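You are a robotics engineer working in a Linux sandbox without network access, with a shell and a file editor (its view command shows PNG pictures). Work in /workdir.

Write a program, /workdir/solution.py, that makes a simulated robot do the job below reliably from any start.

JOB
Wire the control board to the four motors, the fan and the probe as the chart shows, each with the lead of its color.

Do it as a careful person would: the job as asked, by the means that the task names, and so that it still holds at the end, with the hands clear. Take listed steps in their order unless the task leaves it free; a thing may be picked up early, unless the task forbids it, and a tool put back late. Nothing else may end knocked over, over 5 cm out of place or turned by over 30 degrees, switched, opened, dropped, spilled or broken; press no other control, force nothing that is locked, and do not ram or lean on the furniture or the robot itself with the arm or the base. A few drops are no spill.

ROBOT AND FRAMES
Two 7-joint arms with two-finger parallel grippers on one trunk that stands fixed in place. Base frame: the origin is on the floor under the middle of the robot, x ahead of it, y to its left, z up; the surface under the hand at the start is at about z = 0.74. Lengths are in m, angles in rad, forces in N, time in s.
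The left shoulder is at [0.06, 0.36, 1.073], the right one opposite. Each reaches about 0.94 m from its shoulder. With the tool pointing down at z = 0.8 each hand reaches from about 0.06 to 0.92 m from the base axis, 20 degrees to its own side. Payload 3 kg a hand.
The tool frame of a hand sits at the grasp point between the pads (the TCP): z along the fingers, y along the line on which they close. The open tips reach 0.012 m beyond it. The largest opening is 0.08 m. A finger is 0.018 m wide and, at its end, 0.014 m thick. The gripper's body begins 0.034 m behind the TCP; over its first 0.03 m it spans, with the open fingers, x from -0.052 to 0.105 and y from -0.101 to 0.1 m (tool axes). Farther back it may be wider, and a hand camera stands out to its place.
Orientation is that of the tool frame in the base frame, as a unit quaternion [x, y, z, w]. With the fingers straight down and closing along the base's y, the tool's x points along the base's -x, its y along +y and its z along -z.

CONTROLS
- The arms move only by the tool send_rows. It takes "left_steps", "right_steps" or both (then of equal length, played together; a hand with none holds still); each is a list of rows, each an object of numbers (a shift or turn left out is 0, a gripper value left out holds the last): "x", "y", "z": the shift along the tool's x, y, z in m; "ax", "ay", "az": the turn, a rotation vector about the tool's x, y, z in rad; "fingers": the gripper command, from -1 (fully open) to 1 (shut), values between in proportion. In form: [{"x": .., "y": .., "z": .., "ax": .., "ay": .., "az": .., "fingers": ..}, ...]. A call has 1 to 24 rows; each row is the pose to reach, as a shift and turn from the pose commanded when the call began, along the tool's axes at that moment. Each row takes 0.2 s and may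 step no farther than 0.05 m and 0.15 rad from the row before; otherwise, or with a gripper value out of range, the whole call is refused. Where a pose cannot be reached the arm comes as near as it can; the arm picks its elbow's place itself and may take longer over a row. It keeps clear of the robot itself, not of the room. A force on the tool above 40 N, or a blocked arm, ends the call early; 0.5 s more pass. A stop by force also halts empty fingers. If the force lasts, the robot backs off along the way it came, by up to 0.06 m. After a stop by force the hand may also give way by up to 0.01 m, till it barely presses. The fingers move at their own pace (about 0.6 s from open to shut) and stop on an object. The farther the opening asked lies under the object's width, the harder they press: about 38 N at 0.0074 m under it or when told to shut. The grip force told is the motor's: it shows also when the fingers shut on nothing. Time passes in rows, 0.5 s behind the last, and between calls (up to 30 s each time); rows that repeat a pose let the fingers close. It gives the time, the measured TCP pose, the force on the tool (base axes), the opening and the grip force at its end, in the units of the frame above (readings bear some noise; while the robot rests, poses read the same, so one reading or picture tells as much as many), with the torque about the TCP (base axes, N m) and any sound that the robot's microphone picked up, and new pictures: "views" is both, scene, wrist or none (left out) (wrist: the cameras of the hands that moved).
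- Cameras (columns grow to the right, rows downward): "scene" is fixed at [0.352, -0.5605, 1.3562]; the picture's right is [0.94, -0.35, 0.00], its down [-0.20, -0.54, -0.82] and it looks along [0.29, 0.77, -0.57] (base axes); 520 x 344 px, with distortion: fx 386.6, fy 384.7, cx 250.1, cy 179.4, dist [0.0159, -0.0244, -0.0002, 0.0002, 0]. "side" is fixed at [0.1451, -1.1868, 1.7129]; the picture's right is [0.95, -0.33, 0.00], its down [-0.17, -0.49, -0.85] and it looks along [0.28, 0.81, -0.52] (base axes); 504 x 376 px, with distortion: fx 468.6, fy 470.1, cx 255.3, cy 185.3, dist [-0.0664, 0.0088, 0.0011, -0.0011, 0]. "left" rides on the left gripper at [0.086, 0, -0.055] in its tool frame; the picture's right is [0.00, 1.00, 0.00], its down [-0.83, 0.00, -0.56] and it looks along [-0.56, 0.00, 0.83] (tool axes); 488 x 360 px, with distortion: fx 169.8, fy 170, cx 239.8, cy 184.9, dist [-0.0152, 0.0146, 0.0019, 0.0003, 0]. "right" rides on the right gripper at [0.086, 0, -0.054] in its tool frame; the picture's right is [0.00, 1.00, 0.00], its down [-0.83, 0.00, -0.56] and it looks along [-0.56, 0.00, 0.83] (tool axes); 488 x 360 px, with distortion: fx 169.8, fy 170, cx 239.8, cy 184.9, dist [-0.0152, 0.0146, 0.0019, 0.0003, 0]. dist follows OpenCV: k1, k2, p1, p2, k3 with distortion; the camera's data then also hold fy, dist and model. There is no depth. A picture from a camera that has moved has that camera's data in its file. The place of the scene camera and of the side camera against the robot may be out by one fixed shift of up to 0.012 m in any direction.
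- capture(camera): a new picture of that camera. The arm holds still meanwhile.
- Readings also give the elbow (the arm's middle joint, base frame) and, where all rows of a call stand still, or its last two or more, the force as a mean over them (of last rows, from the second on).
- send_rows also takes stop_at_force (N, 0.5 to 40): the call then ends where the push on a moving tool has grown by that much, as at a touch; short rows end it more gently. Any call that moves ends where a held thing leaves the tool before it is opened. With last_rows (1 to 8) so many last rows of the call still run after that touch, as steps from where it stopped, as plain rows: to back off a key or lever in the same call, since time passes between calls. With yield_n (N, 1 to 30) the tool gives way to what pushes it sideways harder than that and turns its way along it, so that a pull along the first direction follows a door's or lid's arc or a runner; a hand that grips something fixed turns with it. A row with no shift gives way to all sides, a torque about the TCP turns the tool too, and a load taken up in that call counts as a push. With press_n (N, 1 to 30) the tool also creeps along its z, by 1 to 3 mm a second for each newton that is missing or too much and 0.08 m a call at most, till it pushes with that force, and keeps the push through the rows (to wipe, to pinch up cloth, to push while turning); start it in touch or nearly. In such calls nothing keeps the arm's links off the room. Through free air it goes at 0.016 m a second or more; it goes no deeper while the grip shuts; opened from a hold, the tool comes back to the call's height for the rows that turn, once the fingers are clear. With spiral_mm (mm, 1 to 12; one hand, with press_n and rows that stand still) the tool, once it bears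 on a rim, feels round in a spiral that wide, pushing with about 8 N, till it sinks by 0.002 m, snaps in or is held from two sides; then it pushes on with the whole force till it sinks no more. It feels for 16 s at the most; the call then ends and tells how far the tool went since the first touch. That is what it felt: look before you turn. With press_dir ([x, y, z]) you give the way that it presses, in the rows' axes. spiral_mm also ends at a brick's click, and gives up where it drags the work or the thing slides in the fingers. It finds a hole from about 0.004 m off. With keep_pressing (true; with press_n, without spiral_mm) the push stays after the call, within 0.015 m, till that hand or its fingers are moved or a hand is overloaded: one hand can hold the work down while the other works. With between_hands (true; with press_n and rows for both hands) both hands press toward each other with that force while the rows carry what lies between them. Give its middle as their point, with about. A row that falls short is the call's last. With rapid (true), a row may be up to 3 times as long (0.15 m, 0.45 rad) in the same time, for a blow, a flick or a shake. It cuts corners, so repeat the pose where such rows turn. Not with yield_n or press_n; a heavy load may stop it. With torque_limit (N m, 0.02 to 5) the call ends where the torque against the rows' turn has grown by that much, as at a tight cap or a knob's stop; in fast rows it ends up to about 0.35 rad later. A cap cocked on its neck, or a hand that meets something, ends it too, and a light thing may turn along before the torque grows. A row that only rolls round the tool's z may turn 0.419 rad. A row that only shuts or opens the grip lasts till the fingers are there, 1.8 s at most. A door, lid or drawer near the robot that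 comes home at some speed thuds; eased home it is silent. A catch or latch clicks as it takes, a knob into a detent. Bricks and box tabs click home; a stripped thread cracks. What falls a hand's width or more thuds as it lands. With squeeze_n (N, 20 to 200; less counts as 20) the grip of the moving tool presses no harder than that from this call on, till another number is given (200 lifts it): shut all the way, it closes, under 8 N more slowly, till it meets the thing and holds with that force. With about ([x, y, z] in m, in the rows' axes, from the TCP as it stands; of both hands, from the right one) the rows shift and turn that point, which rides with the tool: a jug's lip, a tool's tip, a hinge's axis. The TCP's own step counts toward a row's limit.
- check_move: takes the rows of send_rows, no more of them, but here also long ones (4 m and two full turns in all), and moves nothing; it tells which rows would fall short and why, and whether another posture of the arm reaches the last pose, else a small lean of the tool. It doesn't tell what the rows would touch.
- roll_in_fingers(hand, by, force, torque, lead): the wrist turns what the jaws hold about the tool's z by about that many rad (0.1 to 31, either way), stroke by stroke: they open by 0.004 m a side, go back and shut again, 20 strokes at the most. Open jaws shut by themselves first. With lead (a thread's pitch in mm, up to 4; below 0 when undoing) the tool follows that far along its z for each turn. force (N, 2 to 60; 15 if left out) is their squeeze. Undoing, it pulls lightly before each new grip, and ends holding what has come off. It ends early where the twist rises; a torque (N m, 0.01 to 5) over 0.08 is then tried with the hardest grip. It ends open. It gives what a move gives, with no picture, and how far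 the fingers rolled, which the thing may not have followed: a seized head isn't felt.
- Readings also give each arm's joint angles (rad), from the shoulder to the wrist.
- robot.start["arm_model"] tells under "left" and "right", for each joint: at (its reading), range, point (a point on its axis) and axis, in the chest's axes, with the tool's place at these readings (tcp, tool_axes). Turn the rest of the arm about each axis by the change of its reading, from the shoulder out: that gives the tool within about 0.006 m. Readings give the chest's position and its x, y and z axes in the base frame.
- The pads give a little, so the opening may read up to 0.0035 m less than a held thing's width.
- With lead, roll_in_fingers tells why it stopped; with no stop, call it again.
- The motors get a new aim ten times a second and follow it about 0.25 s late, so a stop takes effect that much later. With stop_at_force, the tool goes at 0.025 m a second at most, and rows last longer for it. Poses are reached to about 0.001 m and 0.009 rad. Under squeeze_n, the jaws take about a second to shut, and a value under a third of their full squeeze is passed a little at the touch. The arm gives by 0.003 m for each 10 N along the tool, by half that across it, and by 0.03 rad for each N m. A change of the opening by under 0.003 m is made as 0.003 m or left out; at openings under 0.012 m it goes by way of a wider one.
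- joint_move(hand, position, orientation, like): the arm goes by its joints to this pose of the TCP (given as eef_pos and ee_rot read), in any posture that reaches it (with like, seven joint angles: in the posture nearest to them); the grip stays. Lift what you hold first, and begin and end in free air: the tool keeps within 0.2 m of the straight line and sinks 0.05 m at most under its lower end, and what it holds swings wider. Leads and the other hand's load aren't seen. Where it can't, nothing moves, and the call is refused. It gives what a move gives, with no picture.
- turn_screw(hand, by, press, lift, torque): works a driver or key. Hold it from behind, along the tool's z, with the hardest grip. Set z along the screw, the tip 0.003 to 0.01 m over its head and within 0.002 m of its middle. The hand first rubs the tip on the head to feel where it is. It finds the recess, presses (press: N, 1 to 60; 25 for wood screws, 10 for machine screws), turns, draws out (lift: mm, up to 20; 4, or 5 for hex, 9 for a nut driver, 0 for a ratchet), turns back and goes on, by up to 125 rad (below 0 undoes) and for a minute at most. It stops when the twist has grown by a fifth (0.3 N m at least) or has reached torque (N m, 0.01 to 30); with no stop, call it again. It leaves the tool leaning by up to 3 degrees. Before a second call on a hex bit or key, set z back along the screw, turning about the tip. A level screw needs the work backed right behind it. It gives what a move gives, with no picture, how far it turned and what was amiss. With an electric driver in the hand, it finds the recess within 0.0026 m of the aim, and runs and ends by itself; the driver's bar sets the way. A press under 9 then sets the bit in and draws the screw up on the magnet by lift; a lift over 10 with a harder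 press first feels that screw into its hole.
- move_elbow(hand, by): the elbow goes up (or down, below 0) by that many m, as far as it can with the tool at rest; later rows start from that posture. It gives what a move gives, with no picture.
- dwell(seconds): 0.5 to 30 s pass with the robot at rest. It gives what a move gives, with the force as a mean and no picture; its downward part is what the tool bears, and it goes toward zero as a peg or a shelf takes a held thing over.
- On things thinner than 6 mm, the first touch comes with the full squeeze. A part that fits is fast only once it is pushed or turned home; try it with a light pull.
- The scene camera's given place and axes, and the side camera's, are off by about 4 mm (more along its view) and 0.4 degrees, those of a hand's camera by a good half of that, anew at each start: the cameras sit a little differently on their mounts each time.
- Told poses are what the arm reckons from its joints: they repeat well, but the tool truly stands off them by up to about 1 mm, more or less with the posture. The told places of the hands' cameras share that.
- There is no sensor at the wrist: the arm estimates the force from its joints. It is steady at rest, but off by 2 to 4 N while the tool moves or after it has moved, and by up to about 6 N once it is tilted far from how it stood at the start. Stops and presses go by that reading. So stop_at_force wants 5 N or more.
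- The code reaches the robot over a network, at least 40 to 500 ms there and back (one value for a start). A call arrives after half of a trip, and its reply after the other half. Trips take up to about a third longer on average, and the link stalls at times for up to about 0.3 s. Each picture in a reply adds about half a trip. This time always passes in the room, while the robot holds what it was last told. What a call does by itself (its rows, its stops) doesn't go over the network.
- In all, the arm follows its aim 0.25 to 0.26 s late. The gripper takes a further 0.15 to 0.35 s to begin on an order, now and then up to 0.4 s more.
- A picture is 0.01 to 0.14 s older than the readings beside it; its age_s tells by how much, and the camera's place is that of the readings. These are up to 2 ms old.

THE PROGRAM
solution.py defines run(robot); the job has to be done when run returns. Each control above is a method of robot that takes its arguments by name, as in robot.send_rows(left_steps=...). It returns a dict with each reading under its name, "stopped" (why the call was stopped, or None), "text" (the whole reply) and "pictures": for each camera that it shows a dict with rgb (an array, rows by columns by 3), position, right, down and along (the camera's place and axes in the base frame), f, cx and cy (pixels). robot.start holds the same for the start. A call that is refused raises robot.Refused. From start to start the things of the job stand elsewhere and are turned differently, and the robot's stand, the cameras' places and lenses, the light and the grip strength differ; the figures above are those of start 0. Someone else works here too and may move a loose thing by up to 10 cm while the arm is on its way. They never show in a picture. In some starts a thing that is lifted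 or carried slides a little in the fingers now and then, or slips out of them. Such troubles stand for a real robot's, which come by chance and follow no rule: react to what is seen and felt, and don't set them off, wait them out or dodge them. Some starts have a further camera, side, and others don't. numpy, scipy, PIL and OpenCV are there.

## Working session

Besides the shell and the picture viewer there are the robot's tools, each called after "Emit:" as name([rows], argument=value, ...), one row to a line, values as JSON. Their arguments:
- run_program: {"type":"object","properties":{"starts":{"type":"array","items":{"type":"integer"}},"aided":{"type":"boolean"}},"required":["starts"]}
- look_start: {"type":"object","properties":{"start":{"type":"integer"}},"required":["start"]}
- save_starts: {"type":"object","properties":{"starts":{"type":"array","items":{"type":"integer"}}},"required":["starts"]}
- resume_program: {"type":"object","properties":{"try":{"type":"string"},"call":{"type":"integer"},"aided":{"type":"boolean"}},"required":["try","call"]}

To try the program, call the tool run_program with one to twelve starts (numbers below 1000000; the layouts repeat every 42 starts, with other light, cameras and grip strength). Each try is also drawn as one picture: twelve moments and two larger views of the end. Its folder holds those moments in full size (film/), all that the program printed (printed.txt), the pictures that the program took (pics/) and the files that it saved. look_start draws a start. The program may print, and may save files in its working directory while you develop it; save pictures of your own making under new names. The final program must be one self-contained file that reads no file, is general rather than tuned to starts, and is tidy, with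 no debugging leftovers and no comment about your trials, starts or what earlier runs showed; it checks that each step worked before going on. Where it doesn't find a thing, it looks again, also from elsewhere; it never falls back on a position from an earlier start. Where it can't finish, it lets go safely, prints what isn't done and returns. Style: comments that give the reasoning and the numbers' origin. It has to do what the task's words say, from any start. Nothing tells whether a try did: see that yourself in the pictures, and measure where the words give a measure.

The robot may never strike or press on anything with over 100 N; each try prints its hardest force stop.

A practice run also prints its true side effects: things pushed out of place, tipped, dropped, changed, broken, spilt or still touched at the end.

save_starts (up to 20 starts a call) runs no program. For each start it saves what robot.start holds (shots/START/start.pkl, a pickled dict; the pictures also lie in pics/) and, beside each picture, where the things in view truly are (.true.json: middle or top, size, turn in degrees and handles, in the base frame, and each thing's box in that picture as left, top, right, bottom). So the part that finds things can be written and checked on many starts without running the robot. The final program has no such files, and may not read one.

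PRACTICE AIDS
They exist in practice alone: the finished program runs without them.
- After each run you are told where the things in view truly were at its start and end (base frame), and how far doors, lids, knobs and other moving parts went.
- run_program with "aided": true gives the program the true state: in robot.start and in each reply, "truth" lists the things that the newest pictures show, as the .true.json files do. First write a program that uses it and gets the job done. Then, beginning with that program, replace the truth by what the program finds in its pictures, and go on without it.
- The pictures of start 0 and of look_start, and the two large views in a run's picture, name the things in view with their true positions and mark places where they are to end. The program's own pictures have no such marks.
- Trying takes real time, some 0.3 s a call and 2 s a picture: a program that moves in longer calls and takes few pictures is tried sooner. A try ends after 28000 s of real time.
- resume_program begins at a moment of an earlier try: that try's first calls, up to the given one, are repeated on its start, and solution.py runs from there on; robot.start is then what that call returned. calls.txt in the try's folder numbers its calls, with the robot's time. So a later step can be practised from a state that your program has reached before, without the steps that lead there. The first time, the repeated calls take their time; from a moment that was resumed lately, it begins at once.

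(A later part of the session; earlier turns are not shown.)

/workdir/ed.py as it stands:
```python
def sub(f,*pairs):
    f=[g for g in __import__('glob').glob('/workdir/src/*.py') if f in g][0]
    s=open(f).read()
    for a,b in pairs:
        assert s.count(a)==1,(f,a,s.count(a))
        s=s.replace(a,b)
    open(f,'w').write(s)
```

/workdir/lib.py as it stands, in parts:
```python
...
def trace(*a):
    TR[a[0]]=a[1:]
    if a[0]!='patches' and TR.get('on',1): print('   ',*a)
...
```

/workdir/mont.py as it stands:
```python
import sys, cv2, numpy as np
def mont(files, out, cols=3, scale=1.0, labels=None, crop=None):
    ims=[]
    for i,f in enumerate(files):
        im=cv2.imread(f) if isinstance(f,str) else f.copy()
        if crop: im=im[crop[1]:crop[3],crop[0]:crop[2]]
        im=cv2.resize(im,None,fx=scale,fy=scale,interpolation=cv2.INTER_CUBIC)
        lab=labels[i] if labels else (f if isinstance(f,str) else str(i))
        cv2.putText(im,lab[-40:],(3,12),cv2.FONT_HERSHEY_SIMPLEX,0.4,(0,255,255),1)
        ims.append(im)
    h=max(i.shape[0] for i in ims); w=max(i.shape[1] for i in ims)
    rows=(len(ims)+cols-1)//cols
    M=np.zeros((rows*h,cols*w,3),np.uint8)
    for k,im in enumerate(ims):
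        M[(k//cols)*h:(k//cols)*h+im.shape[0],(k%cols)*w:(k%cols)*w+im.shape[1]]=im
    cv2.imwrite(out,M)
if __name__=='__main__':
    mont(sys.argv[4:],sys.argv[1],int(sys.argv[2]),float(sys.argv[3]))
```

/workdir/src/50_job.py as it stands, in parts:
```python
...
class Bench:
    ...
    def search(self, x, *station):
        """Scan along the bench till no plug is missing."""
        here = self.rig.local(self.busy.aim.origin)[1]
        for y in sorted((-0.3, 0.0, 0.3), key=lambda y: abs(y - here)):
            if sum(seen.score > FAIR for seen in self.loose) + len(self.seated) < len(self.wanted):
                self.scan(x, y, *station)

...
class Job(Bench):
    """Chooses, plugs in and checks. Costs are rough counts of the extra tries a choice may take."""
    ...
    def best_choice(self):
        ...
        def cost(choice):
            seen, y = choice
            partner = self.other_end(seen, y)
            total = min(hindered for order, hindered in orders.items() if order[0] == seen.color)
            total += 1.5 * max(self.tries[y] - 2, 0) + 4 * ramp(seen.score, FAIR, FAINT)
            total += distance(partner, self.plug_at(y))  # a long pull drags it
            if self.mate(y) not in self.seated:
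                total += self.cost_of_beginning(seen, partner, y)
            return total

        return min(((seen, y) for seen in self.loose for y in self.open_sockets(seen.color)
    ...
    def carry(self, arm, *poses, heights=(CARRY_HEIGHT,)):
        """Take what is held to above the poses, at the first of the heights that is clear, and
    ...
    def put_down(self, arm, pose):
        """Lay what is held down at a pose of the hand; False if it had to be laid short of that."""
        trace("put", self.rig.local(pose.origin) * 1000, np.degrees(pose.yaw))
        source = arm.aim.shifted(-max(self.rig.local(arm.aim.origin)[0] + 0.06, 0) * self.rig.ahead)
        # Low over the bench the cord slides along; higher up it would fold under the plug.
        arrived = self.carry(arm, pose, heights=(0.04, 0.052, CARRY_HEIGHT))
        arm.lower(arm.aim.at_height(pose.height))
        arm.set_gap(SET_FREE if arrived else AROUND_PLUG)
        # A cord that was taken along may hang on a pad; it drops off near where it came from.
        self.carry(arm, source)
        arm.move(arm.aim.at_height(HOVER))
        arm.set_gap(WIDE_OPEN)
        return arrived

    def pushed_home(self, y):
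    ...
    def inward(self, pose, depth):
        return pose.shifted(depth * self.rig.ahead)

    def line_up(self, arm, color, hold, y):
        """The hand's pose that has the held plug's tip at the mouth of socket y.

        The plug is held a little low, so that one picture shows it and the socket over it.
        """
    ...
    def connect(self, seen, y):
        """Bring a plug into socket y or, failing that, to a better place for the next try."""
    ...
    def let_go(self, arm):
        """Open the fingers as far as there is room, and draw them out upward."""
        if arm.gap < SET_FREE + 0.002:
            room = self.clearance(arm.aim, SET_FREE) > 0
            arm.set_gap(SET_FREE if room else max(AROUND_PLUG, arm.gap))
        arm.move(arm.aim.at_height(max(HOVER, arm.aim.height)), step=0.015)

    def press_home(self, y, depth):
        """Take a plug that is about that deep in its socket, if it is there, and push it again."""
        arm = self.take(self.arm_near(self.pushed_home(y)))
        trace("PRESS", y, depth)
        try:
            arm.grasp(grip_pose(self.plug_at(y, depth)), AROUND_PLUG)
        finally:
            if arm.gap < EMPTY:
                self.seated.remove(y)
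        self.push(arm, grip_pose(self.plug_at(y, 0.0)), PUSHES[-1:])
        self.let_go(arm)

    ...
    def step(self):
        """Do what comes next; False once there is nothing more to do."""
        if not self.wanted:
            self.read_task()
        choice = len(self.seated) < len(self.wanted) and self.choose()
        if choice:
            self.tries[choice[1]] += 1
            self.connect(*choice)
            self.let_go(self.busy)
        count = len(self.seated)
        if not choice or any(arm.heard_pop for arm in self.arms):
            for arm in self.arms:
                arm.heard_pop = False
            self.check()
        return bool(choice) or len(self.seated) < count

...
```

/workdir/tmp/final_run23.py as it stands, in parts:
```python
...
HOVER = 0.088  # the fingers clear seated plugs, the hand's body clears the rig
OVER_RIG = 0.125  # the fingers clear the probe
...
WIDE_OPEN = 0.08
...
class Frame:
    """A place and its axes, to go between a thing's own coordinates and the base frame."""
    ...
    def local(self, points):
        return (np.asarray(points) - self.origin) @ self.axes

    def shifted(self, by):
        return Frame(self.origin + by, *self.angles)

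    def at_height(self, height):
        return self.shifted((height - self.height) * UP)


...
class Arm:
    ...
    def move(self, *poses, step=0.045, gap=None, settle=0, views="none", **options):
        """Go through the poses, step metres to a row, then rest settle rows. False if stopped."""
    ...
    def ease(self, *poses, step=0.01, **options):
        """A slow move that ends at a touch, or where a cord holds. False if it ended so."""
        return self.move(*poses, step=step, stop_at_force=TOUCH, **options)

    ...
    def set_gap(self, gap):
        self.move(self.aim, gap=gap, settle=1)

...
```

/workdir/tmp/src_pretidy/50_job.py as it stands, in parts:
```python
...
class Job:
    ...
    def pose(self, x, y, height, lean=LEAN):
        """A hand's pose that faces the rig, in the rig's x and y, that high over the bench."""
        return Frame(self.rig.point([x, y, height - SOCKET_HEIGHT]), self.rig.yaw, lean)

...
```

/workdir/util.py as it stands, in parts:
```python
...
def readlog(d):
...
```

View /workdir/tmp/m.png

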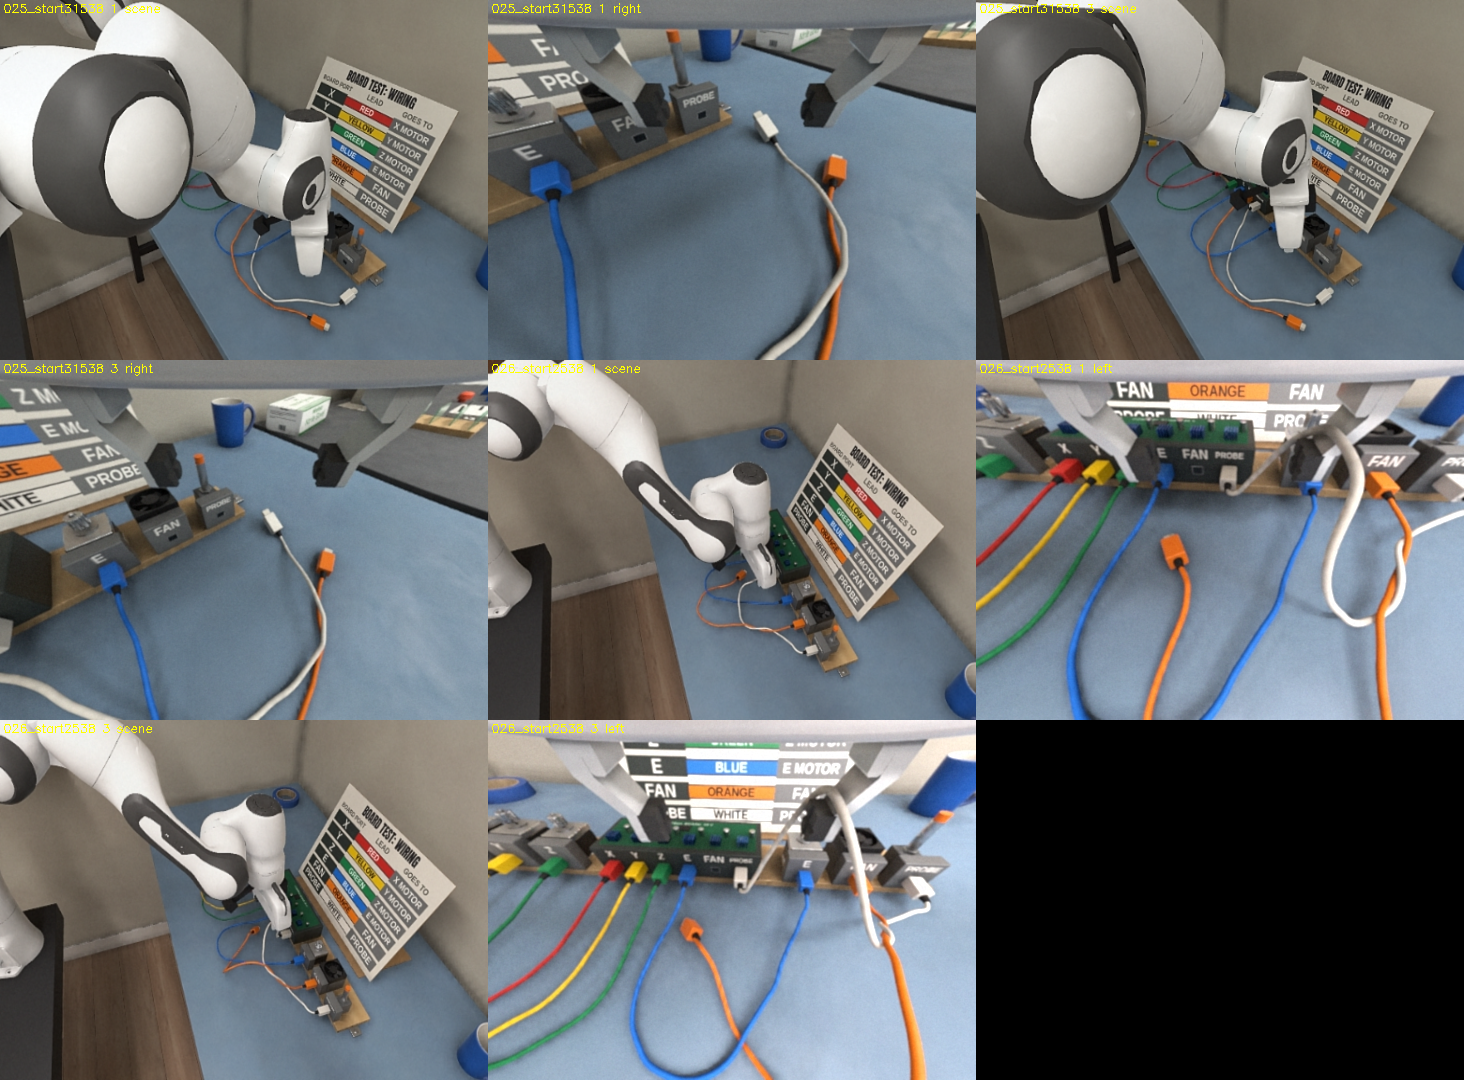

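```bash
cd /workdir && cat > hack.py <<'E'
def _run(robot):
    job = Job(robot)
    print(robot.start["text"])
    arm = min(job.arms, key=lambda a: a.pose.height)
    robot.capture(camera=arm.name); robot.capture(camera="scene")
E
python build.py hack
```

```text
1548 lines
```

Emit:
resume_program(try="023_start31538", call=223)

```text
start 31538: the program ran to its end; ended at 538 s after 2 calls; force stops 1, the hardest at 66 N; side effects: none; picture: runs/027_start31538/film.png
truly, at the start (base frame, m): red lead middle [0.631, 0.398, 0.743]; red plug middle [0.755, 0.359, 0.747], turned -94.0 degrees; red plug middle [0.759, 0.419, 0.747], turned -94.0 degrees; yellow lead middle [0.631, 0.656, 0.743]; yellow plug middle [0.712, 0.555, 0.747], turned -128.0 degrees; yellow plug middle [0.749, 0.602, 0.747], turned -128.0 degrees; green lead middle [0.562, 0.139, 0.744]; green plug middle [0.69, 0.104, 0.747], turned -91.0 degrees; green plug middle [0.686, 0.174, 0.747], turned -89.0 degrees; blue lead middle [0.626, 0.163, 0.743]; blue plug middle [0.753, 0.187, 0.747], turned -92.0 degrees; blue plug middle [0.751, 0.127, 0.747], turned -92.0 degrees; orange lead middle [0.638, -0.202, 0.743]; orange plug middle [0.727, -0.108, 0.747], turned -56.0 degrees; orange plug middle [0.76, -0.158, 0.747], turned -56.0 degrees; white lead middle [0.625, -0.041, 0.743]
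truly, at the end (base frame, m): red lead middle [0.681, 0.384, 0.752]; red plug middle [0.799, 0.27, 0.77], turned -90.0 degrees; red plug middle [0.799, 0.495, 0.77], turned -90.0 degrees; yellow lead middle [0.631, 0.656, 0.743]; yellow plug middle [0.712, 0.555, 0.747], turned -128.0 degrees; yellow plug middle [0.749, 0.602, 0.747], turned -128.0 degrees; green lead middle [0.675, 0.276, 0.75]; green plug middle [0.799, 0.198, 0.769], turned -91.0 degrees; green plug middle [0.799, 0.355, 0.77], turned -90.0 degrees; blue lead middle [0.676, 0.084, 0.755]; blue plug middle [0.799, 0.162, 0.77], turned -90.0 degrees; blue plug middle [0.799, 0.005, 0.77], turned -90.0 degrees; orange lead middle [0.679, 0.006, 0.749]; orange plug middle [0.799, 0.126, 0.77], turned -90.0 degrees; orange plug middle [0.766, -0.169, 0.747], turned -144.0 degrees; white lead middle [0.677, -0.059, 0.756]
```

Emit:
resume_program(try="023_start31538", call=224)

```text
start 31538: the program ran to its end; ended at 539 s after 2 calls; force stops 0; side effects: bt orange lead is still touched; picture: runs/028_start31538/film.png
truly, at the start (base frame, m): red lead middle [0.631, 0.398, 0.743]; red plug middle [0.755, 0.359, 0.747], turned -94.0 degrees; red plug middle [0.759, 0.419, 0.747], turned -94.0 degrees; yellow lead middle [0.631, 0.656, 0.743]; yellow plug middle [0.712, 0.555, 0.747], turned -128.0 degrees; yellow plug middle [0.749, 0.602, 0.747], turned -128.0 degrees; green lead middle [0.562, 0.139, 0.744]; green plug middle [0.69, 0.104, 0.747], turned -91.0 degrees; green plug middle [0.686, 0.174, 0.747], turned -89.0 degrees; blue lead middle [0.626, 0.163, 0.743]; blue plug middle [0.753, 0.187, 0.747], turned -92.0 degrees; blue plug middle [0.751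, 0.127, 0.747], turned -92.0 degrees; orange lead middle [0.638, -0.202, 0.743]; orange plug middle [0.727, -0.108, 0.747], turned -56.0 degrees; orange plug middle [0.76, -0.158, 0.747], turned -56.0 degrees; white lead middle [0.625, -0.041, 0.743]
truly, at the end (base frame, m): red lead middle [0.681, 0.384, 0.752]; red plug middle [0.799, 0.27, 0.77], turned -90.0 degrees; red plug middle [0.799, 0.495, 0.77], turned -90.0 degrees; yellow lead middle [0.631, 0.656, 0.743]; yellow plug middle [0.712, 0.555, 0.747], turned -128.0 degrees; yellow plug middle [0.749, 0.602, 0.747], turned -128.0 degrees; green lead middle [0.675, 0.276, 0.75]; green plug middle [0.799, 0.198, 0.769], turned -91.0 degrees; green plug middle [0.799, 0.355, 0.77], turned -90.0 degrees; blue lead middle [0.676, 0.084, 0.755]; blue plug middle [0.799, 0.162, 0.77], turned -90.0 degrees; blue plug middle [0.799, 0.005, 0.77], turned -90.0 degrees; orange lead middle [0.68, 0.007, 0.749]; orange plug middle [0.799, 0.126, 0.77], turned -90.0 degrees; orange plug middle [0.766, -0.169, 0.747], turned -145.0 degrees; white lead middle [0.677, -0.059, 0.756]
```

Emit:
resume_program(try="023_start31538", call=225)

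```text
start 31538: the program ran to its end; ended at 546 s after 2 calls; force stops 0; side effects: bt orange lead is still touched; picture: runs/029_start31538/film.png
truly, at the start (base frame, m): red lead middle [0.631, 0.398, 0.743]; red plug middle [0.755, 0.359, 0.747], turned -94.0 degrees; red plug middle [0.759, 0.419, 0.747], turned -94.0 degrees; yellow lead middle [0.631, 0.656, 0.743]; yellow plug middle [0.712, 0.555, 0.747], turned -128.0 degrees; yellow plug middle [0.749, 0.602, 0.747], turned -128.0 degrees; green lead middle [0.562, 0.139, 0.744]; green plug middle [0.69, 0.104, 0.747], turned -91.0 degrees; green plug middle [0.686, 0.174, 0.747], turned -89.0 degrees; blue lead middle [0.626, 0.163, 0.743]; blue plug middle [0.753, 0.187, 0.747], turned -92.0 degrees; blue plug middle [0.751, 0.127, 0.747], turned -92.0 degrees; orange lead middle [0.638, -0.202, 0.743]; orange plug middle [0.727, -0.108, 0.747], turned -56.0 degrees; orange plug middle [0.76, -0.158, 0.747], turned -56.0 degrees; white lead middle [0.625, -0.041, 0.743]
truly, at the end (base frame, m): red lead middle [0.681, 0.384, 0.752]; red plug middle [0.799, 0.27, 0.77], turned -90.0 degrees; red plug middle [0.799, 0.495, 0.77], turned -90.0 degrees; yellow lead middle [0.631, 0.656, 0.743]; yellow plug middle [0.712, 0.555, 0.747], turned -128.0 degrees; yellow plug middle [0.749, 0.602, 0.747], turned -128.0 degrees; green lead middle [0.675, 0.276, 0.75]; green plug middle [0.799, 0.198, 0.769], turned -91.0 degrees; green plug middle [0.799, 0.355, 0.77], turned -90.0 degrees; blue lead middle [0.676, 0.083, 0.754]; blue plug middle [0.799, 0.162, 0.77], turned -90.0 degrees; blue plug middle [0.799, 0.005, 0.77], turned -90.0 degrees; orange lead middle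 [0.661, -0.035, 0.762]; orange plug middle [0.799, 0.126, 0.77], turned -90.0 degrees; orange plug middle [0.693, -0.208, 0.751], turned -121.0 degrees; white lead middle [0.677, -0.061, 0.756]
```

```bash
cd /workdir; for r in 27 28 29; do grep -v "joint\|chest\|elbow\|left_" runs/0${r}_start31538/trace.txt | cut -c1-200; done; python - <<'E'
from util import *
from mont import mont
import numpy as np, cv2
ims=[];lab=[]
for d in ('027_start31538','028_start31538','029_start31538'):
    L=readlog('runs/'+d)
    for n in L:
        r=L[n]
        if n in (1,2):
            for c,p in r['pictures'].items():
                im=p['rgb'][...,::-1]
                if c in('left','right'): im=im[::-1,::-1]
                ims.append(cv2.resize(im.copy(),(488,360))); lab.append(f'{d} {n} {c}')
mont(ims[::2]+ims[1::2],'tmp/m.png',3,1.0,labels=lab[::2]+lab[1::2])
E
```

```text
[0] time: 537.6
right_eef_pos: [0.7141, -0.1082, 0.7533]
right_ee_rot: [0.327, 0.943, -0.022, 0.061]
right_force: [-1.5, 0.0, 5.4]
right_ft_torque: [-0.07, 0.08, 0.21]
right_finger_gap: 0.0137
right_finger_force: 0.0
stops so far: 1, the hardest at 66 N
[0] time: 538.8
right_eef_pos: [0.7141, -0.1082, 0.7531]
right_ee_rot: [0.327, 0.943, -0.021, 0.06]
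right_force: [-1.2, -0.1, 5.3]
right_mean force: [-1.25, -0.13, 5.35]
right_ft_torque: [0.0, 0.16, 0.12]
right_finger_gap: 0.0025
right_finger_force: 40.8
stops so far: 1, the hardest at 66 N
[0] time: 545.9
right_eef_pos: [0.6236, -0.175, 0.779]
right_ee_rot: [0.15, 0.987, -0.013, 0.063]
right_force: [1.1, 1.5, 1.1]
right_ft_torque: [-0.01, 0.14, -0.08]
right_finger_gap: 0.0025
right_finger_force: 41.1
stops so far: 1, the hardest at 66 N
```

View /workdir/tmp/m.png

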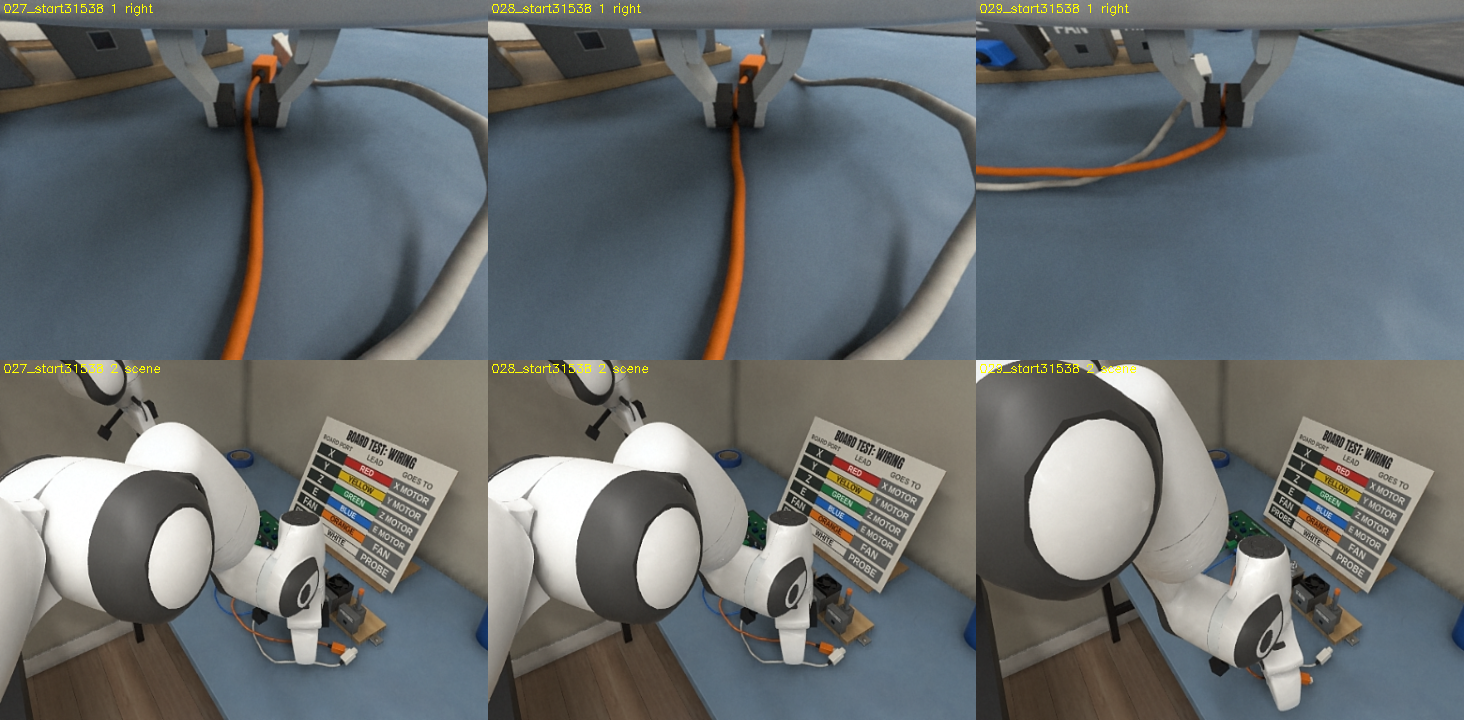

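```bash
cd /workdir && awk 'NR>=192 && NR<=222{printf "%s %.1f %s\n",$1,$2-p,$4} {p=$2}' runs/023_start31538/calls.txt; for n in 239 255; do cat runs/023_start31538/pics/${n}_*.json | tr -d '\n ' | cut -c1-600; echo; done
```

```text
192 2.0 send_rows
193 1.1 send_rows
194 1.4 send_rows
195 2.6 send_rows
196 3.6 send_rows
197 3.2 send_rows
198 2.5 send_rows
199 2.0 send_rows
200 1.9 send_rows
201 4.4 send_rows
202 1.4 send_rows
203 5.6 send_rows
204 2.2 send_rows
205 1.7 send_rows
206 5.7 send_rows
207 0.7 send_rows
208 1.6 send_rows
209 0.7 send_rows
210 2.5 send_rows
211 4.9 send_rows
212 0.7 send_rows
213 2.4 send_rows
214 1.6 send_rows
215 1.4 send_rows
216 2.7 send_rows
217 2.6 send_rows
218 3.7 send_rows
219 3.0 send_rows
220 1.8 send_rows
221 2.0 send_rows
222 1.7 send_rows
{"position":[0.7227,-0.0418,0.8689],"right":[0.6461,0.7633,0.002],"down":[0.4973,-0.4229,0.7576],"along":[0.5791,-0.4884,-0.6527],"f":169.8,"cx":239.8,"cy":184.9,"fy":170.0,"dist":[-0.0152,0.0146,0.0019,0.0003,0],"model":"radial","age_s":0.119}

{"position":[0.571,0.5545,0.9583],"right":[-0.0038,1.0,-0.0036],"down":[0.6495,0.0052,0.7603],"along":[0.7604,0.0005,-0.6495],"f":169.8,"cx":239.8,"cy":184.9,"fy":170.0,"dist":[-0.0152,0.0146,0.0019,0.0003,0],"model":"radial","age_s":0.088}
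```

Emit:
resume_program(try="023_start31538", call=201)

```text
start 31538: the program ran to its end; ended at 483 s after 2 calls; force stops 0; side effects: none; picture: runs/030_start31538/film.png
truly, at the start (base frame, m): red lead middle [0.631, 0.398, 0.743]; red plug middle [0.755, 0.359, 0.747], turned -94.0 degrees; red plug middle [0.759, 0.419, 0.747], turned -94.0 degrees; yellow lead middle [0.631, 0.656, 0.743]; yellow plug middle [0.712, 0.555, 0.747], turned -128.0 degrees; yellow plug middle [0.749, 0.602, 0.747], turned -128.0 degrees; green lead middle [0.562, 0.139, 0.744]; green plug middle [0.69, 0.104, 0.747], turned -91.0 degrees; green plug middle [0.686, 0.174, 0.747], turned -89.0 degrees; blue lead middle [0.626, 0.163, 0.743]; blue plug middle [0.753, 0.187, 0.747], turned -92.0 degrees; blue plug middle [0.751, 0.127, 0.747], turned -92.0 degrees; orange lead middle [0.638, -0.202, 0.743]; orange plug middle [0.727, -0.108, 0.747], turned -56.0 degrees; orange plug middle [0.76, -0.158, 0.747], turned -56.0 degrees; white lead middle [0.625, -0.041, 0.743]
truly, at the end (base frame, m): red lead middle [0.681, 0.384, 0.752]; red plug middle [0.799, 0.27, 0.77], turned -90.0 degrees; red plug middle [0.799, 0.495, 0.77], turned -90.0 degrees; yellow lead middle [0.631, 0.656, 0.743]; yellow plug middle [0.712, 0.555, 0.747], turned -128.0 degrees; yellow plug middle [0.749, 0.602, 0.747], turned -128.0 degrees; green lead middle [0.675, 0.276, 0.75]; green plug middle [0.799, 0.198, 0.769], turned -91.0 degrees; green plug middle [0.799, 0.355, 0.77], turned -90.0 degrees; blue lead middle [0.676, 0.092, 0.753]; blue plug middle [0.799, 0.162, 0.77], turned -90.0 degrees; blue plug middle [0.799, 0.005, 0.77], turned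 -90.0 degrees; orange lead middle [0.682, -0.003, 0.75]; orange plug middle [0.799, 0.126, 0.77], turned -90.0 degrees; orange plug middle [0.781, -0.162, 0.747], turned -131.0 degrees; white lead middle [0.682, -0.01, 0.755]
```

Emit:
resume_program(try="023_start31538", call=205)

```text
start 31538: the program ran to its end; ended at 494 s after 2 calls; force stops 0; side effects: bt orange lead is still touched; bt white lead is still touched; picture: runs/031_start31538/film.png
truly, at the start (base frame, m): red lead middle [0.631, 0.398, 0.743]; red plug middle [0.755, 0.359, 0.747], turned -94.0 degrees; red plug middle [0.759, 0.419, 0.747], turned -94.0 degrees; yellow lead middle [0.631, 0.656, 0.743]; yellow plug middle [0.712, 0.555, 0.747], turned -128.0 degrees; yellow plug middle [0.749, 0.602, 0.747], turned -128.0 degrees; green lead middle [0.562, 0.139, 0.744]; green plug middle [0.69, 0.104, 0.747], turned -91.0 degrees; green plug middle [0.686, 0.174, 0.747], turned -89.0 degrees; blue lead middle [0.626, 0.163, 0.743]; blue plug middle [0.753, 0.187, 0.747], turned -92.0 degrees; blue plug middle [0.751, 0.127, 0.747], turned -92.0 degrees; orange lead middle [0.638, -0.202, 0.743]; orange plug middle [0.727, -0.108, 0.747], turned -56.0 degrees; orange plug middle [0.76, -0.158, 0.747], turned -56.0 degrees; white lead middle [0.625, -0.041, 0.743]
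truly, at the end (base frame, m): red lead middle [0.681, 0.384, 0.752]; red plug middle [0.799, 0.27, 0.77], turned -90.0 degrees; red plug middle [0.799, 0.495, 0.77], turned -90.0 degrees; yellow lead middle [0.631, 0.656, 0.743]; yellow plug middle [0.712, 0.555, 0.747], turned -128.0 degrees; yellow plug middle [0.749, 0.602, 0.747], turned -128.0 degrees; green lead middle [0.675, 0.276, 0.75]; green plug middle [0.799, 0.198, 0.769], turned -91.0 degrees; green plug middle [0.799, 0.355, 0.77], turned -90.0 degrees; blue lead middle [0.675, 0.084, 0.752]; blue plug middle [0.799, 0.162, 0.77], turned -90.0 degrees; blue plug middle [0.799, 0.005, 0.77], turned -90.0 degrees; orange lead middle [0.672, -0.019, 0.749]; orange plug middle [0.799, 0.126, 0.77], turned -90.0 degrees; orange plug middle [0.736, -0.207, 0.747], turned -134.0 degrees; white lead middle [0.684, -0.038, 0.759]
```

Emit:
resume_program(try="023_start31538", call=209)

```text
start 31538: the program ran to its end; ended at 503 s after 2 calls; force stops 0; side effects: bt white lead is still touched; picture: runs/032_start31538/film.png
truly, at the start (base frame, m): red lead middle [0.631, 0.398, 0.743]; red plug middle [0.755, 0.359, 0.747], turned -94.0 degrees; red plug middle [0.759, 0.419, 0.747], turned -94.0 degrees; yellow lead middle [0.631, 0.656, 0.743]; yellow plug middle [0.712, 0.555, 0.747], turned -128.0 degrees; yellow plug middle [0.749, 0.602, 0.747], turned -128.0 degrees; green lead middle [0.562, 0.139, 0.744]; green plug middle [0.69, 0.104, 0.747], turned -91.0 degrees; green plug middle [0.686, 0.174, 0.747], turned -89.0 degrees; blue lead middle [0.626, 0.163, 0.743]; blue plug middle [0.753, 0.187, 0.747], turned -92.0 degrees; blue plug middle [0.751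, 0.127, 0.747], turned -92.0 degrees; orange lead middle [0.638, -0.202, 0.743]; orange plug middle [0.727, -0.108, 0.747], turned -56.0 degrees; orange plug middle [0.76, -0.158, 0.747], turned -56.0 degrees; white lead middle [0.625, -0.041, 0.743]
truly, at the end (base frame, m): red lead middle [0.681, 0.384, 0.752]; red plug middle [0.799, 0.27, 0.77], turned -90.0 degrees; red plug middle [0.799, 0.495, 0.77], turned -90.0 degrees; yellow lead middle [0.631, 0.656, 0.743]; yellow plug middle [0.712, 0.555, 0.747], turned -128.0 degrees; yellow plug middle [0.749, 0.602, 0.747], turned -128.0 degrees; green lead middle [0.675, 0.276, 0.75]; green plug middle [0.799, 0.198, 0.769], turned -91.0 degrees; green plug middle [0.799, 0.355, 0.77], turned -90.0 degrees; blue lead middle [0.675, 0.084, 0.754]; blue plug middle [0.799, 0.162, 0.77], turned -90.0 degrees; blue plug middle [0.799, 0.005, 0.77], turned -90.0 degrees; orange lead middle [0.692, -0.002, 0.756]; orange plug middle [0.799, 0.126, 0.77], turned -90.0 degrees; orange plug middle [0.748, -0.206, 0.747], turned -171.0 degrees; white lead middle [0.708, -0.019, 0.787]
```

```bash
cd /workdir && python - <<'E'
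from util import *
from mont import mont
import numpy as np, cv2
ims=[];lab=[]
for d in ('030_start31538','031_start31538','032_start31538'):
    L=readlog('runs/'+d); print(L[0]['right_eef_pos'],L[0]['right_force'],L[0]['text'].splitlines()[-1])
    for n in L:
        r=L[n]
        if n in (1,2):
            for c,p in r['pictures'].items():
                im=p['rgb'][...,::-1]
                if c in('left','right'): im=im[::-1,::-1]
                ims.append(cv2.resize(im.copy(),(488,360))); lab.append(f'{d} {n} {c}')
mont(ims[::2]+ims[1::2],'tmp/m.png',3,1.0,labels=lab[::2]+lab[1::2])
E
```

```text
[0.7171, -0.1143, 0.7533] [0.2, 1.2, 4.2] chest axes: [[1.0, 0.0, 0.0001], [0.0, 1.0, 0.0], [-0.0001, 0.0, 1.0]]
[0.664, -0.164, 0.7571] [1.5, 2.8, 2.7] chest axes: [[1.0, 0.0, 0.0], [0.0, 1.0, 0.0], [0.0, 0.0, 1.0]]
[0.7168, -0.1147, 0.8274] [0.7, 0.7, -1.7] chest axes: [[1.0, 0.0, 0.0], [0.0, 1.0, 0.0], [0.0, 0.0, 1.0]]
```

View /workdir/tmp/m.png

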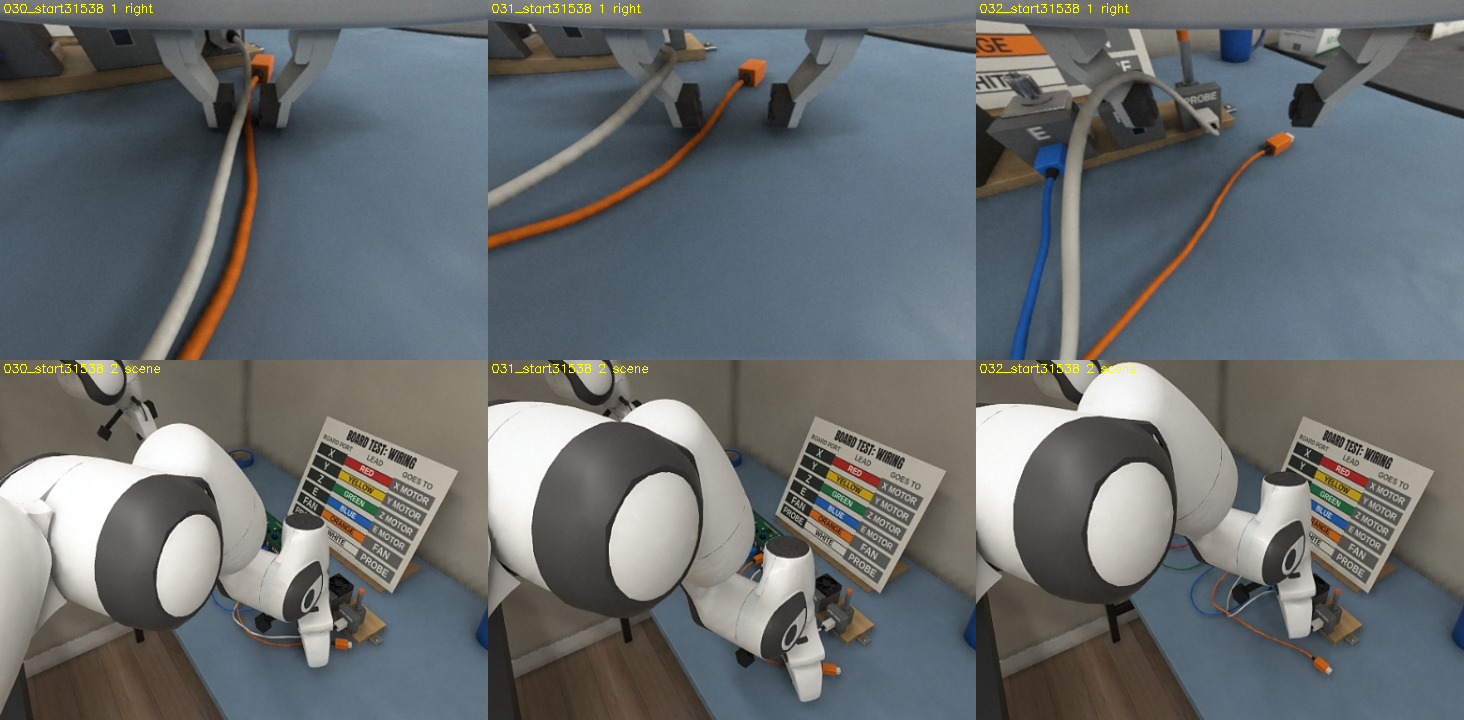

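```bash
cd /workdir && cat > hack.py <<'E'
def _run(robot):
    job = Job(robot)
    arm = min(job.arms, key=lambda a: a.pose.height)
    side = 1 if arm.name == "right" else -1
    base = arm.aim
    for k in range(1, 9):
        arm.ease(base.shifted(side * k * 0.02 * base.axes[:, 1] * [0, 1, 0]), views="wrist")
        print(k, arm.force)
E
python build.py hack; cat > lastpics.py <<'E'
import sys,glob
from util import *
from mont import mont
import numpy as np, cv2
ims=[];lab=[]
for d in sorted(glob.glob('runs/*'))[-int(sys.argv[1]):]:
    L=readlog(d); print(d); print(open(d+'/trace.txt').read()[:2500])
    for n in L:
        for c,p in L[n]['pictures'].items():
            if c in('left','right') and n: ims.append(p['rgb'][::-1,::-1,::-1].copy()); lab.append(f'{d[5:]} {n}')
mont(ims,'tmp/m.png',int(sys.argv[2]),float(sys.argv[3]),labels=lab)
E
```

```text
1551 lines
```

Emit:
resume_program(try="023_start31538", call=209)

```text
start 31538: the program ran to its end; ended at 513 s after 8 calls; force stops 0; side effects: none; picture: runs/033_start31538/film.png
truly, at the start (base frame, m): red lead middle [0.631, 0.398, 0.743]; red plug middle [0.755, 0.359, 0.747], turned -94.0 degrees; red plug middle [0.759, 0.419, 0.747], turned -94.0 degrees; yellow lead middle [0.631, 0.656, 0.743]; yellow plug middle [0.712, 0.555, 0.747], turned -128.0 degrees; yellow plug middle [0.749, 0.602, 0.747], turned -128.0 degrees; green lead middle [0.562, 0.139, 0.744]; green plug middle [0.69, 0.104, 0.747], turned -91.0 degrees; green plug middle [0.686, 0.174, 0.747], turned -89.0 degrees; blue lead middle [0.626, 0.163, 0.743]; blue plug middle [0.753, 0.187, 0.747], turned -92.0 degrees; blue plug middle [0.751, 0.127, 0.747], turned -92.0 degrees; orange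 lead middle [0.638, -0.202, 0.743]; orange plug middle [0.727, -0.108, 0.747], turned -56.0 degrees; orange plug middle [0.76, -0.158, 0.747], turned -56.0 degrees; white lead middle [0.625, -0.041, 0.743]
truly, at the end (base frame, m): red lead middle [0.681, 0.384, 0.752]; red plug middle [0.799, 0.27, 0.77], turned -90.0 degrees; red plug middle [0.799, 0.495, 0.77], turned -90.0 degrees; yellow lead middle [0.631, 0.656, 0.743]; yellow plug middle [0.712, 0.555, 0.747], turned -128.0 degrees; yellow plug middle [0.749, 0.602, 0.747], turned -128.0 degrees; green lead middle [0.675, 0.276, 0.75]; green plug middle [0.799, 0.198, 0.769], turned -91.0 degrees; green plug middle [0.799, 0.355, 0.77], turned -90.0 degrees; blue lead middle [0.675, 0.084, 0.752]; blue plug middle [0.799, 0.162, 0.77], turned -90.0 degrees; blue plug middle [0.799, 0.005, 0.77], turned -90.0 degrees; orange lead middle [0.686, -0.005, 0.749]; orange plug middle [0.799, 0.126, 0.77], turned -90.0 degrees; orange plug middle [0.749, -0.203, 0.747], turned -165.0 degrees; white lead middle [0.684, -0.028, 0.765]
```

Emit:
resume_program(try="024_start2538", call=328)

```text
start 2538: the program ran to its end; ended at 863 s after 8 calls; force stops 0; side effects: none; picture: runs/034_start2538/film.png
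truly, at the start (base frame, m): red lead middle [0.62, 0.397, 0.743]; red plug middle [0.749, 0.392, 0.747], turned -79.0 degrees; red plug middle [0.738, 0.451, 0.747], turned -79.0 degrees; yellow lead middle [0.621, 0.629, 0.743]; yellow plug middle [0.739, 0.575, 0.747], turned -101.0 degrees; yellow plug middle [0.751, 0.633, 0.747], turned -101.0 degrees; green lead middle [0.63, 0.276, 0.743]; green plug middle [0.759, 0.292, 0.747], turned -69.0 degrees; green plug middle [0.738, 0.348, 0.747], turned -69.0 degrees; blue lead middle [0.58, 0.109, 0.743]; blue plug middle [0.674, 0.198, 0.747], turned -60.0 degrees; blue plug middle [0.704, 0.146, 0.747], turned -60.0 degrees; orange lead middle [0.608, -0.029, 0.744]; orange plug middle [0.728, -0.076, 0.747], turned -123.0 degrees; orange plug middle [0.695, -0.126, 0.747], turned -123.0 degrees; white lead middle [0.551, -0.023, 0.744]
truly, at the end (base frame, m): red lead middle [0.681, 0.428, 0.752]; red plug middle [0.799, 0.32, 0.77], turned -90.0 degrees; red plug middle [0.799, 0.545, 0.77], turned -90.0 degrees; yellow lead middle [0.677, 0.376, 0.755]; yellow plug middle [0.799, 0.284, 0.77], turned -90.0 degrees; yellow plug middle [0.799, 0.475, 0.77], turned -90.0 degrees; green lead middle [0.675, 0.33, 0.752]; green plug middle [0.799, 0.248, 0.77], turned -90.0 degrees; green plug middle [0.799, 0.405, 0.77], turned -90.0 degrees; blue lead middle [0.678, 0.158, 0.755]; blue plug middle [0.799, 0.212, 0.77], turned -90.0 degrees; blue plug middle [0.799, 0.056, 0.77], turned -92.0 degrees; orange lead middle [0.645, 0.081, 0.75]; orange plug middle [0.716, 0.184, 0.749], turned -57.0 degrees; orange plug middle [0.799, -0.015, 0.77], turned -91.0 degrees; white lead middle [0.705, 0.057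, 0.772]
```

```bash
cd /workdir && python lastpics.py 2 4 0.75
```

```text
runs/033_start31538
[1] 1 [ 0.7  0.6 -1.6]
[2] 2 [ 0.3  0.8 -1.4]
[3] 3 [ 1.1 -0.6 -0.1]
[4] 4 [ 0.  -0.6 -1. ]
[5] 5 [ 1.1 -0.2 -0.5]
[6] 6 [ 0.4  0.3 -1.2]
[7] 7 [2.2 1.3 0. ]
[8] 8 [-0.2  2.5 -0.1]

runs/034_start2538
[1] 1 [ 0.9  0.7 -0.3]
[2] 2 [0.5 1.1 1.2]
[3] 3 [1.6 0.  0.5]
[4] 4 [0.1 0.2 0.1]
[5] 5 [2.1 0.9 0.7]
[6] 6 [ 2.6 -0.7  1. ]
[7] 7 [ 0.9 -0.4  0.2]
[8] 8 [1.6 0.2 1.2]
```

View /workdir/tmp/m.png

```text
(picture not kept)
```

```bash
cd /workdir && cp -r src tmp/src_run23 && python - <<'E'
from ed import sub
sub('job',
('''        source = arm.aim.shifted(-max(self.rig.local(arm.aim.origin)[0] + 0.06, 0) * self.rig.ahead)
''','''        source = self.before_rig(arm.aim)
'''),
('''        # A cord that was taken along may hang on a pad; it drops off near where it came from.
        self.carry(arm, source)
        arm.move(arm.aim.at_height(HOVER))
        arm.set_gap(WIDE_OPEN)
        return arrived
''','''        self.carry(arm, source)  # brings back any cord that the fingers took along
        return arrived
'''),
('''        return pose.shifted(depth * self.rig.ahead)
''','''        return pose.shifted(depth * self.rig.ahead)

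    def before_rig(self, pose):
        """The pose, drawn back if need be so that the fingers can open wide without the rig."""
        return self.inward(pose, min(-0.06 - self.rig.local(pose.origin)[0], 0))
'''),
('''    def press_home(self, y, depth):
''','''    def shed_cords(self, arm):
        """Sway the open hand gently along the rig. A cord that hangs over a pad slides off within
        some 4 cm; carried along in a fast move, it would tear its plug out."""
        middle = self.before_rig(arm.aim)
        self.carry(arm, middle, heights=(HOVER, OVER_RIG))
        for aside in (0.06, -0.06):
            arm.ease(middle.at_height(HOVER).shifted(aside * self.rig.axes[:, 1]), gap=WIDE_OPEN)

    def press_home(self, y, depth):
'''),
('''            self.tries[choice[1]] += 1
            self.connect(*choice)
            self.let_go(self.busy)
''','''            seen, y = choice
            self.tries[y] += 1
            try:
                self.connect(seen, y)
            finally:
                self.let_go(self.busy)
                if y not in self.seated:
                    self.shed_cords(self.busy)
'''))
E
cat > hack.py <<'E'
def _run(robot):
    job = Job(robot)
    arm = min(job.arms, key=lambda a: a.pose.height)
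    job.rig = Frame([0.813, 0.18 if arm.name == "right" else 0.23, 0.77], 0.0); job.probe = -0.315
    side = 1 if arm.name == "right" else -1
    base = arm.aim
    for k in (-0.06, 0, 0.03, 0.06):
        arm.ease(base.shifted([0, side * k, 0]), views="wrist")
        print(k, arm.force)
E
python build.py hack
python - <<'E'
import glob,re
for f in sorted(glob.glob('runs/0[12]*/trace.txt')):
    if int(f[5:8])<16: continue
    T=open(f).read().split('\n')
    for i,l in enumerate(T):
        m=re.search(r'lying (\w+) \[(.*?)\] \[(.*?)\]',l)
        if m and abs(float(m.group(3).split()[1]))>12:
            rest=[]
            for k in T[i+1:i+12]:
                if 'scan' in k: break
                if 'grip' in k or 'Trying' in k or 'True' in k or 'held' in k: rest.append(' '.join(k.split()[1:])[:48])
            print(f[5:-10],l[:70],'|',' | '.join(rest))
E
```

```text
1566 lines
```

Emit:
resume_program(try="023_start31538", call=209)

```text
start 31538: the program ran to its end; ended at 512 s after 4 calls; force stops 0; side effects: none; picture: runs/035_start31538/film.png
truly, at the start (base frame, m): red lead middle [0.631, 0.398, 0.743]; red plug middle [0.755, 0.359, 0.747], turned -94.0 degrees; red plug middle [0.759, 0.419, 0.747], turned -94.0 degrees; yellow lead middle [0.631, 0.656, 0.743]; yellow plug middle [0.712, 0.555, 0.747], turned -128.0 degrees; yellow plug middle [0.749, 0.602, 0.747], turned -128.0 degrees; green lead middle [0.562, 0.139, 0.744]; green plug middle [0.69, 0.104, 0.747], turned -91.0 degrees; green plug middle [0.686, 0.174, 0.747], turned -89.0 degrees; blue lead middle [0.626, 0.163, 0.743]; blue plug middle [0.753, 0.187, 0.747], turned -92.0 degrees; blue plug middle [0.751, 0.127, 0.747], turned -92.0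 degrees; orange lead middle [0.638, -0.202, 0.743]; orange plug middle [0.727, -0.108, 0.747], turned -56.0 degrees; orange plug middle [0.76, -0.158, 0.747], turned -56.0 degrees; white lead middle [0.625, -0.041, 0.743]
truly, at the end (base frame, m): red lead middle [0.681, 0.384, 0.752]; red plug middle [0.799, 0.27, 0.77], turned -90.0 degrees; red plug middle [0.799, 0.495, 0.77], turned -90.0 degrees; yellow lead middle [0.631, 0.656, 0.743]; yellow plug middle [0.712, 0.555, 0.747], turned -128.0 degrees; yellow plug middle [0.749, 0.602, 0.747], turned -128.0 degrees; green lead middle [0.675, 0.276, 0.75]; green plug middle [0.799, 0.198, 0.769], turned -91.0 degrees; green plug middle [0.799, 0.355, 0.77], turned -90.0 degrees; blue lead middle [0.675, 0.084, 0.752]; blue plug middle [0.799, 0.162, 0.77], turned -90.0 degrees; blue plug middle [0.799, 0.005, 0.77], turned -90.0 degrees; orange lead middle [0.687, -0.006, 0.749]; orange plug middle [0.799, 0.126, 0.77], turned -90.0 degrees; orange plug middle [0.751, -0.204, 0.747], turned -166.0 degrees; white lead middle [0.684, -0.029, 0.765]
```

Emit:
resume_program(try="024_start2538", call=328)

```text
start 2538: the program ran to its end; ended at 861 s after 4 calls; force stops 0; side effects: none; picture: runs/036_start2538/film.png
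truly, at the start (base frame, m): red lead middle [0.62, 0.397, 0.743]; red plug middle [0.749, 0.392, 0.747], turned -79.0 degrees; red plug middle [0.738, 0.451, 0.747], turned -79.0 degrees; yellow lead middle [0.621, 0.629, 0.743]; yellow plug middle [0.739, 0.575, 0.747], turned -101.0 degrees; yellow plug middle [0.751, 0.633, 0.747], turned -101.0 degrees; green lead middle [0.63, 0.276, 0.743]; green plug middle [0.759, 0.292, 0.747], turned -69.0 degrees; green plug middle [0.738, 0.348, 0.747], turned -69.0 degrees; blue lead middle [0.58, 0.109, 0.743]; blue plug middle [0.674, 0.198, 0.747], turned -60.0 degrees; blue plug middle [0.704, 0.146, 0.747], turned -60.0 degrees; orange lead middle [0.608, -0.029, 0.744]; orange plug middle [0.728, -0.076, 0.747], turned -123.0 degrees; orange plug middle [0.695, -0.126, 0.747], turned -123.0 degrees; white lead middle [0.551, -0.023, 0.744]
truly, at the end (base frame, m): red lead middle [0.681, 0.428, 0.752]; red plug middle [0.799, 0.32, 0.77], turned -90.0 degrees; red plug middle [0.799, 0.545, 0.77], turned -90.0 degrees; yellow lead middle [0.677, 0.376, 0.755]; yellow plug middle [0.799, 0.284, 0.77], turned -90.0 degrees; yellow plug middle [0.799, 0.475, 0.77], turned -90.0 degrees; green lead middle [0.675, 0.33, 0.752]; green plug middle [0.799, 0.248, 0.77], turned -90.0 degrees; green plug middle [0.799, 0.405, 0.77], turned -90.0 degrees; blue lead middle [0.678, 0.158, 0.755]; blue plug middle [0.799, 0.212, 0.77], turned -90.0 degrees; blue plug middle [0.799, 0.056, 0.77], turned -92.0 degrees; orange lead middle [0.645, 0.081, 0.75]; orange plug middle [0.716, 0.184, 0.749], turned -57.0 degrees; orange plug middle [0.799, -0.015, 0.77], turned -91.0 degrees; white lead middle [0.706, 0.058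, 0.772]
```

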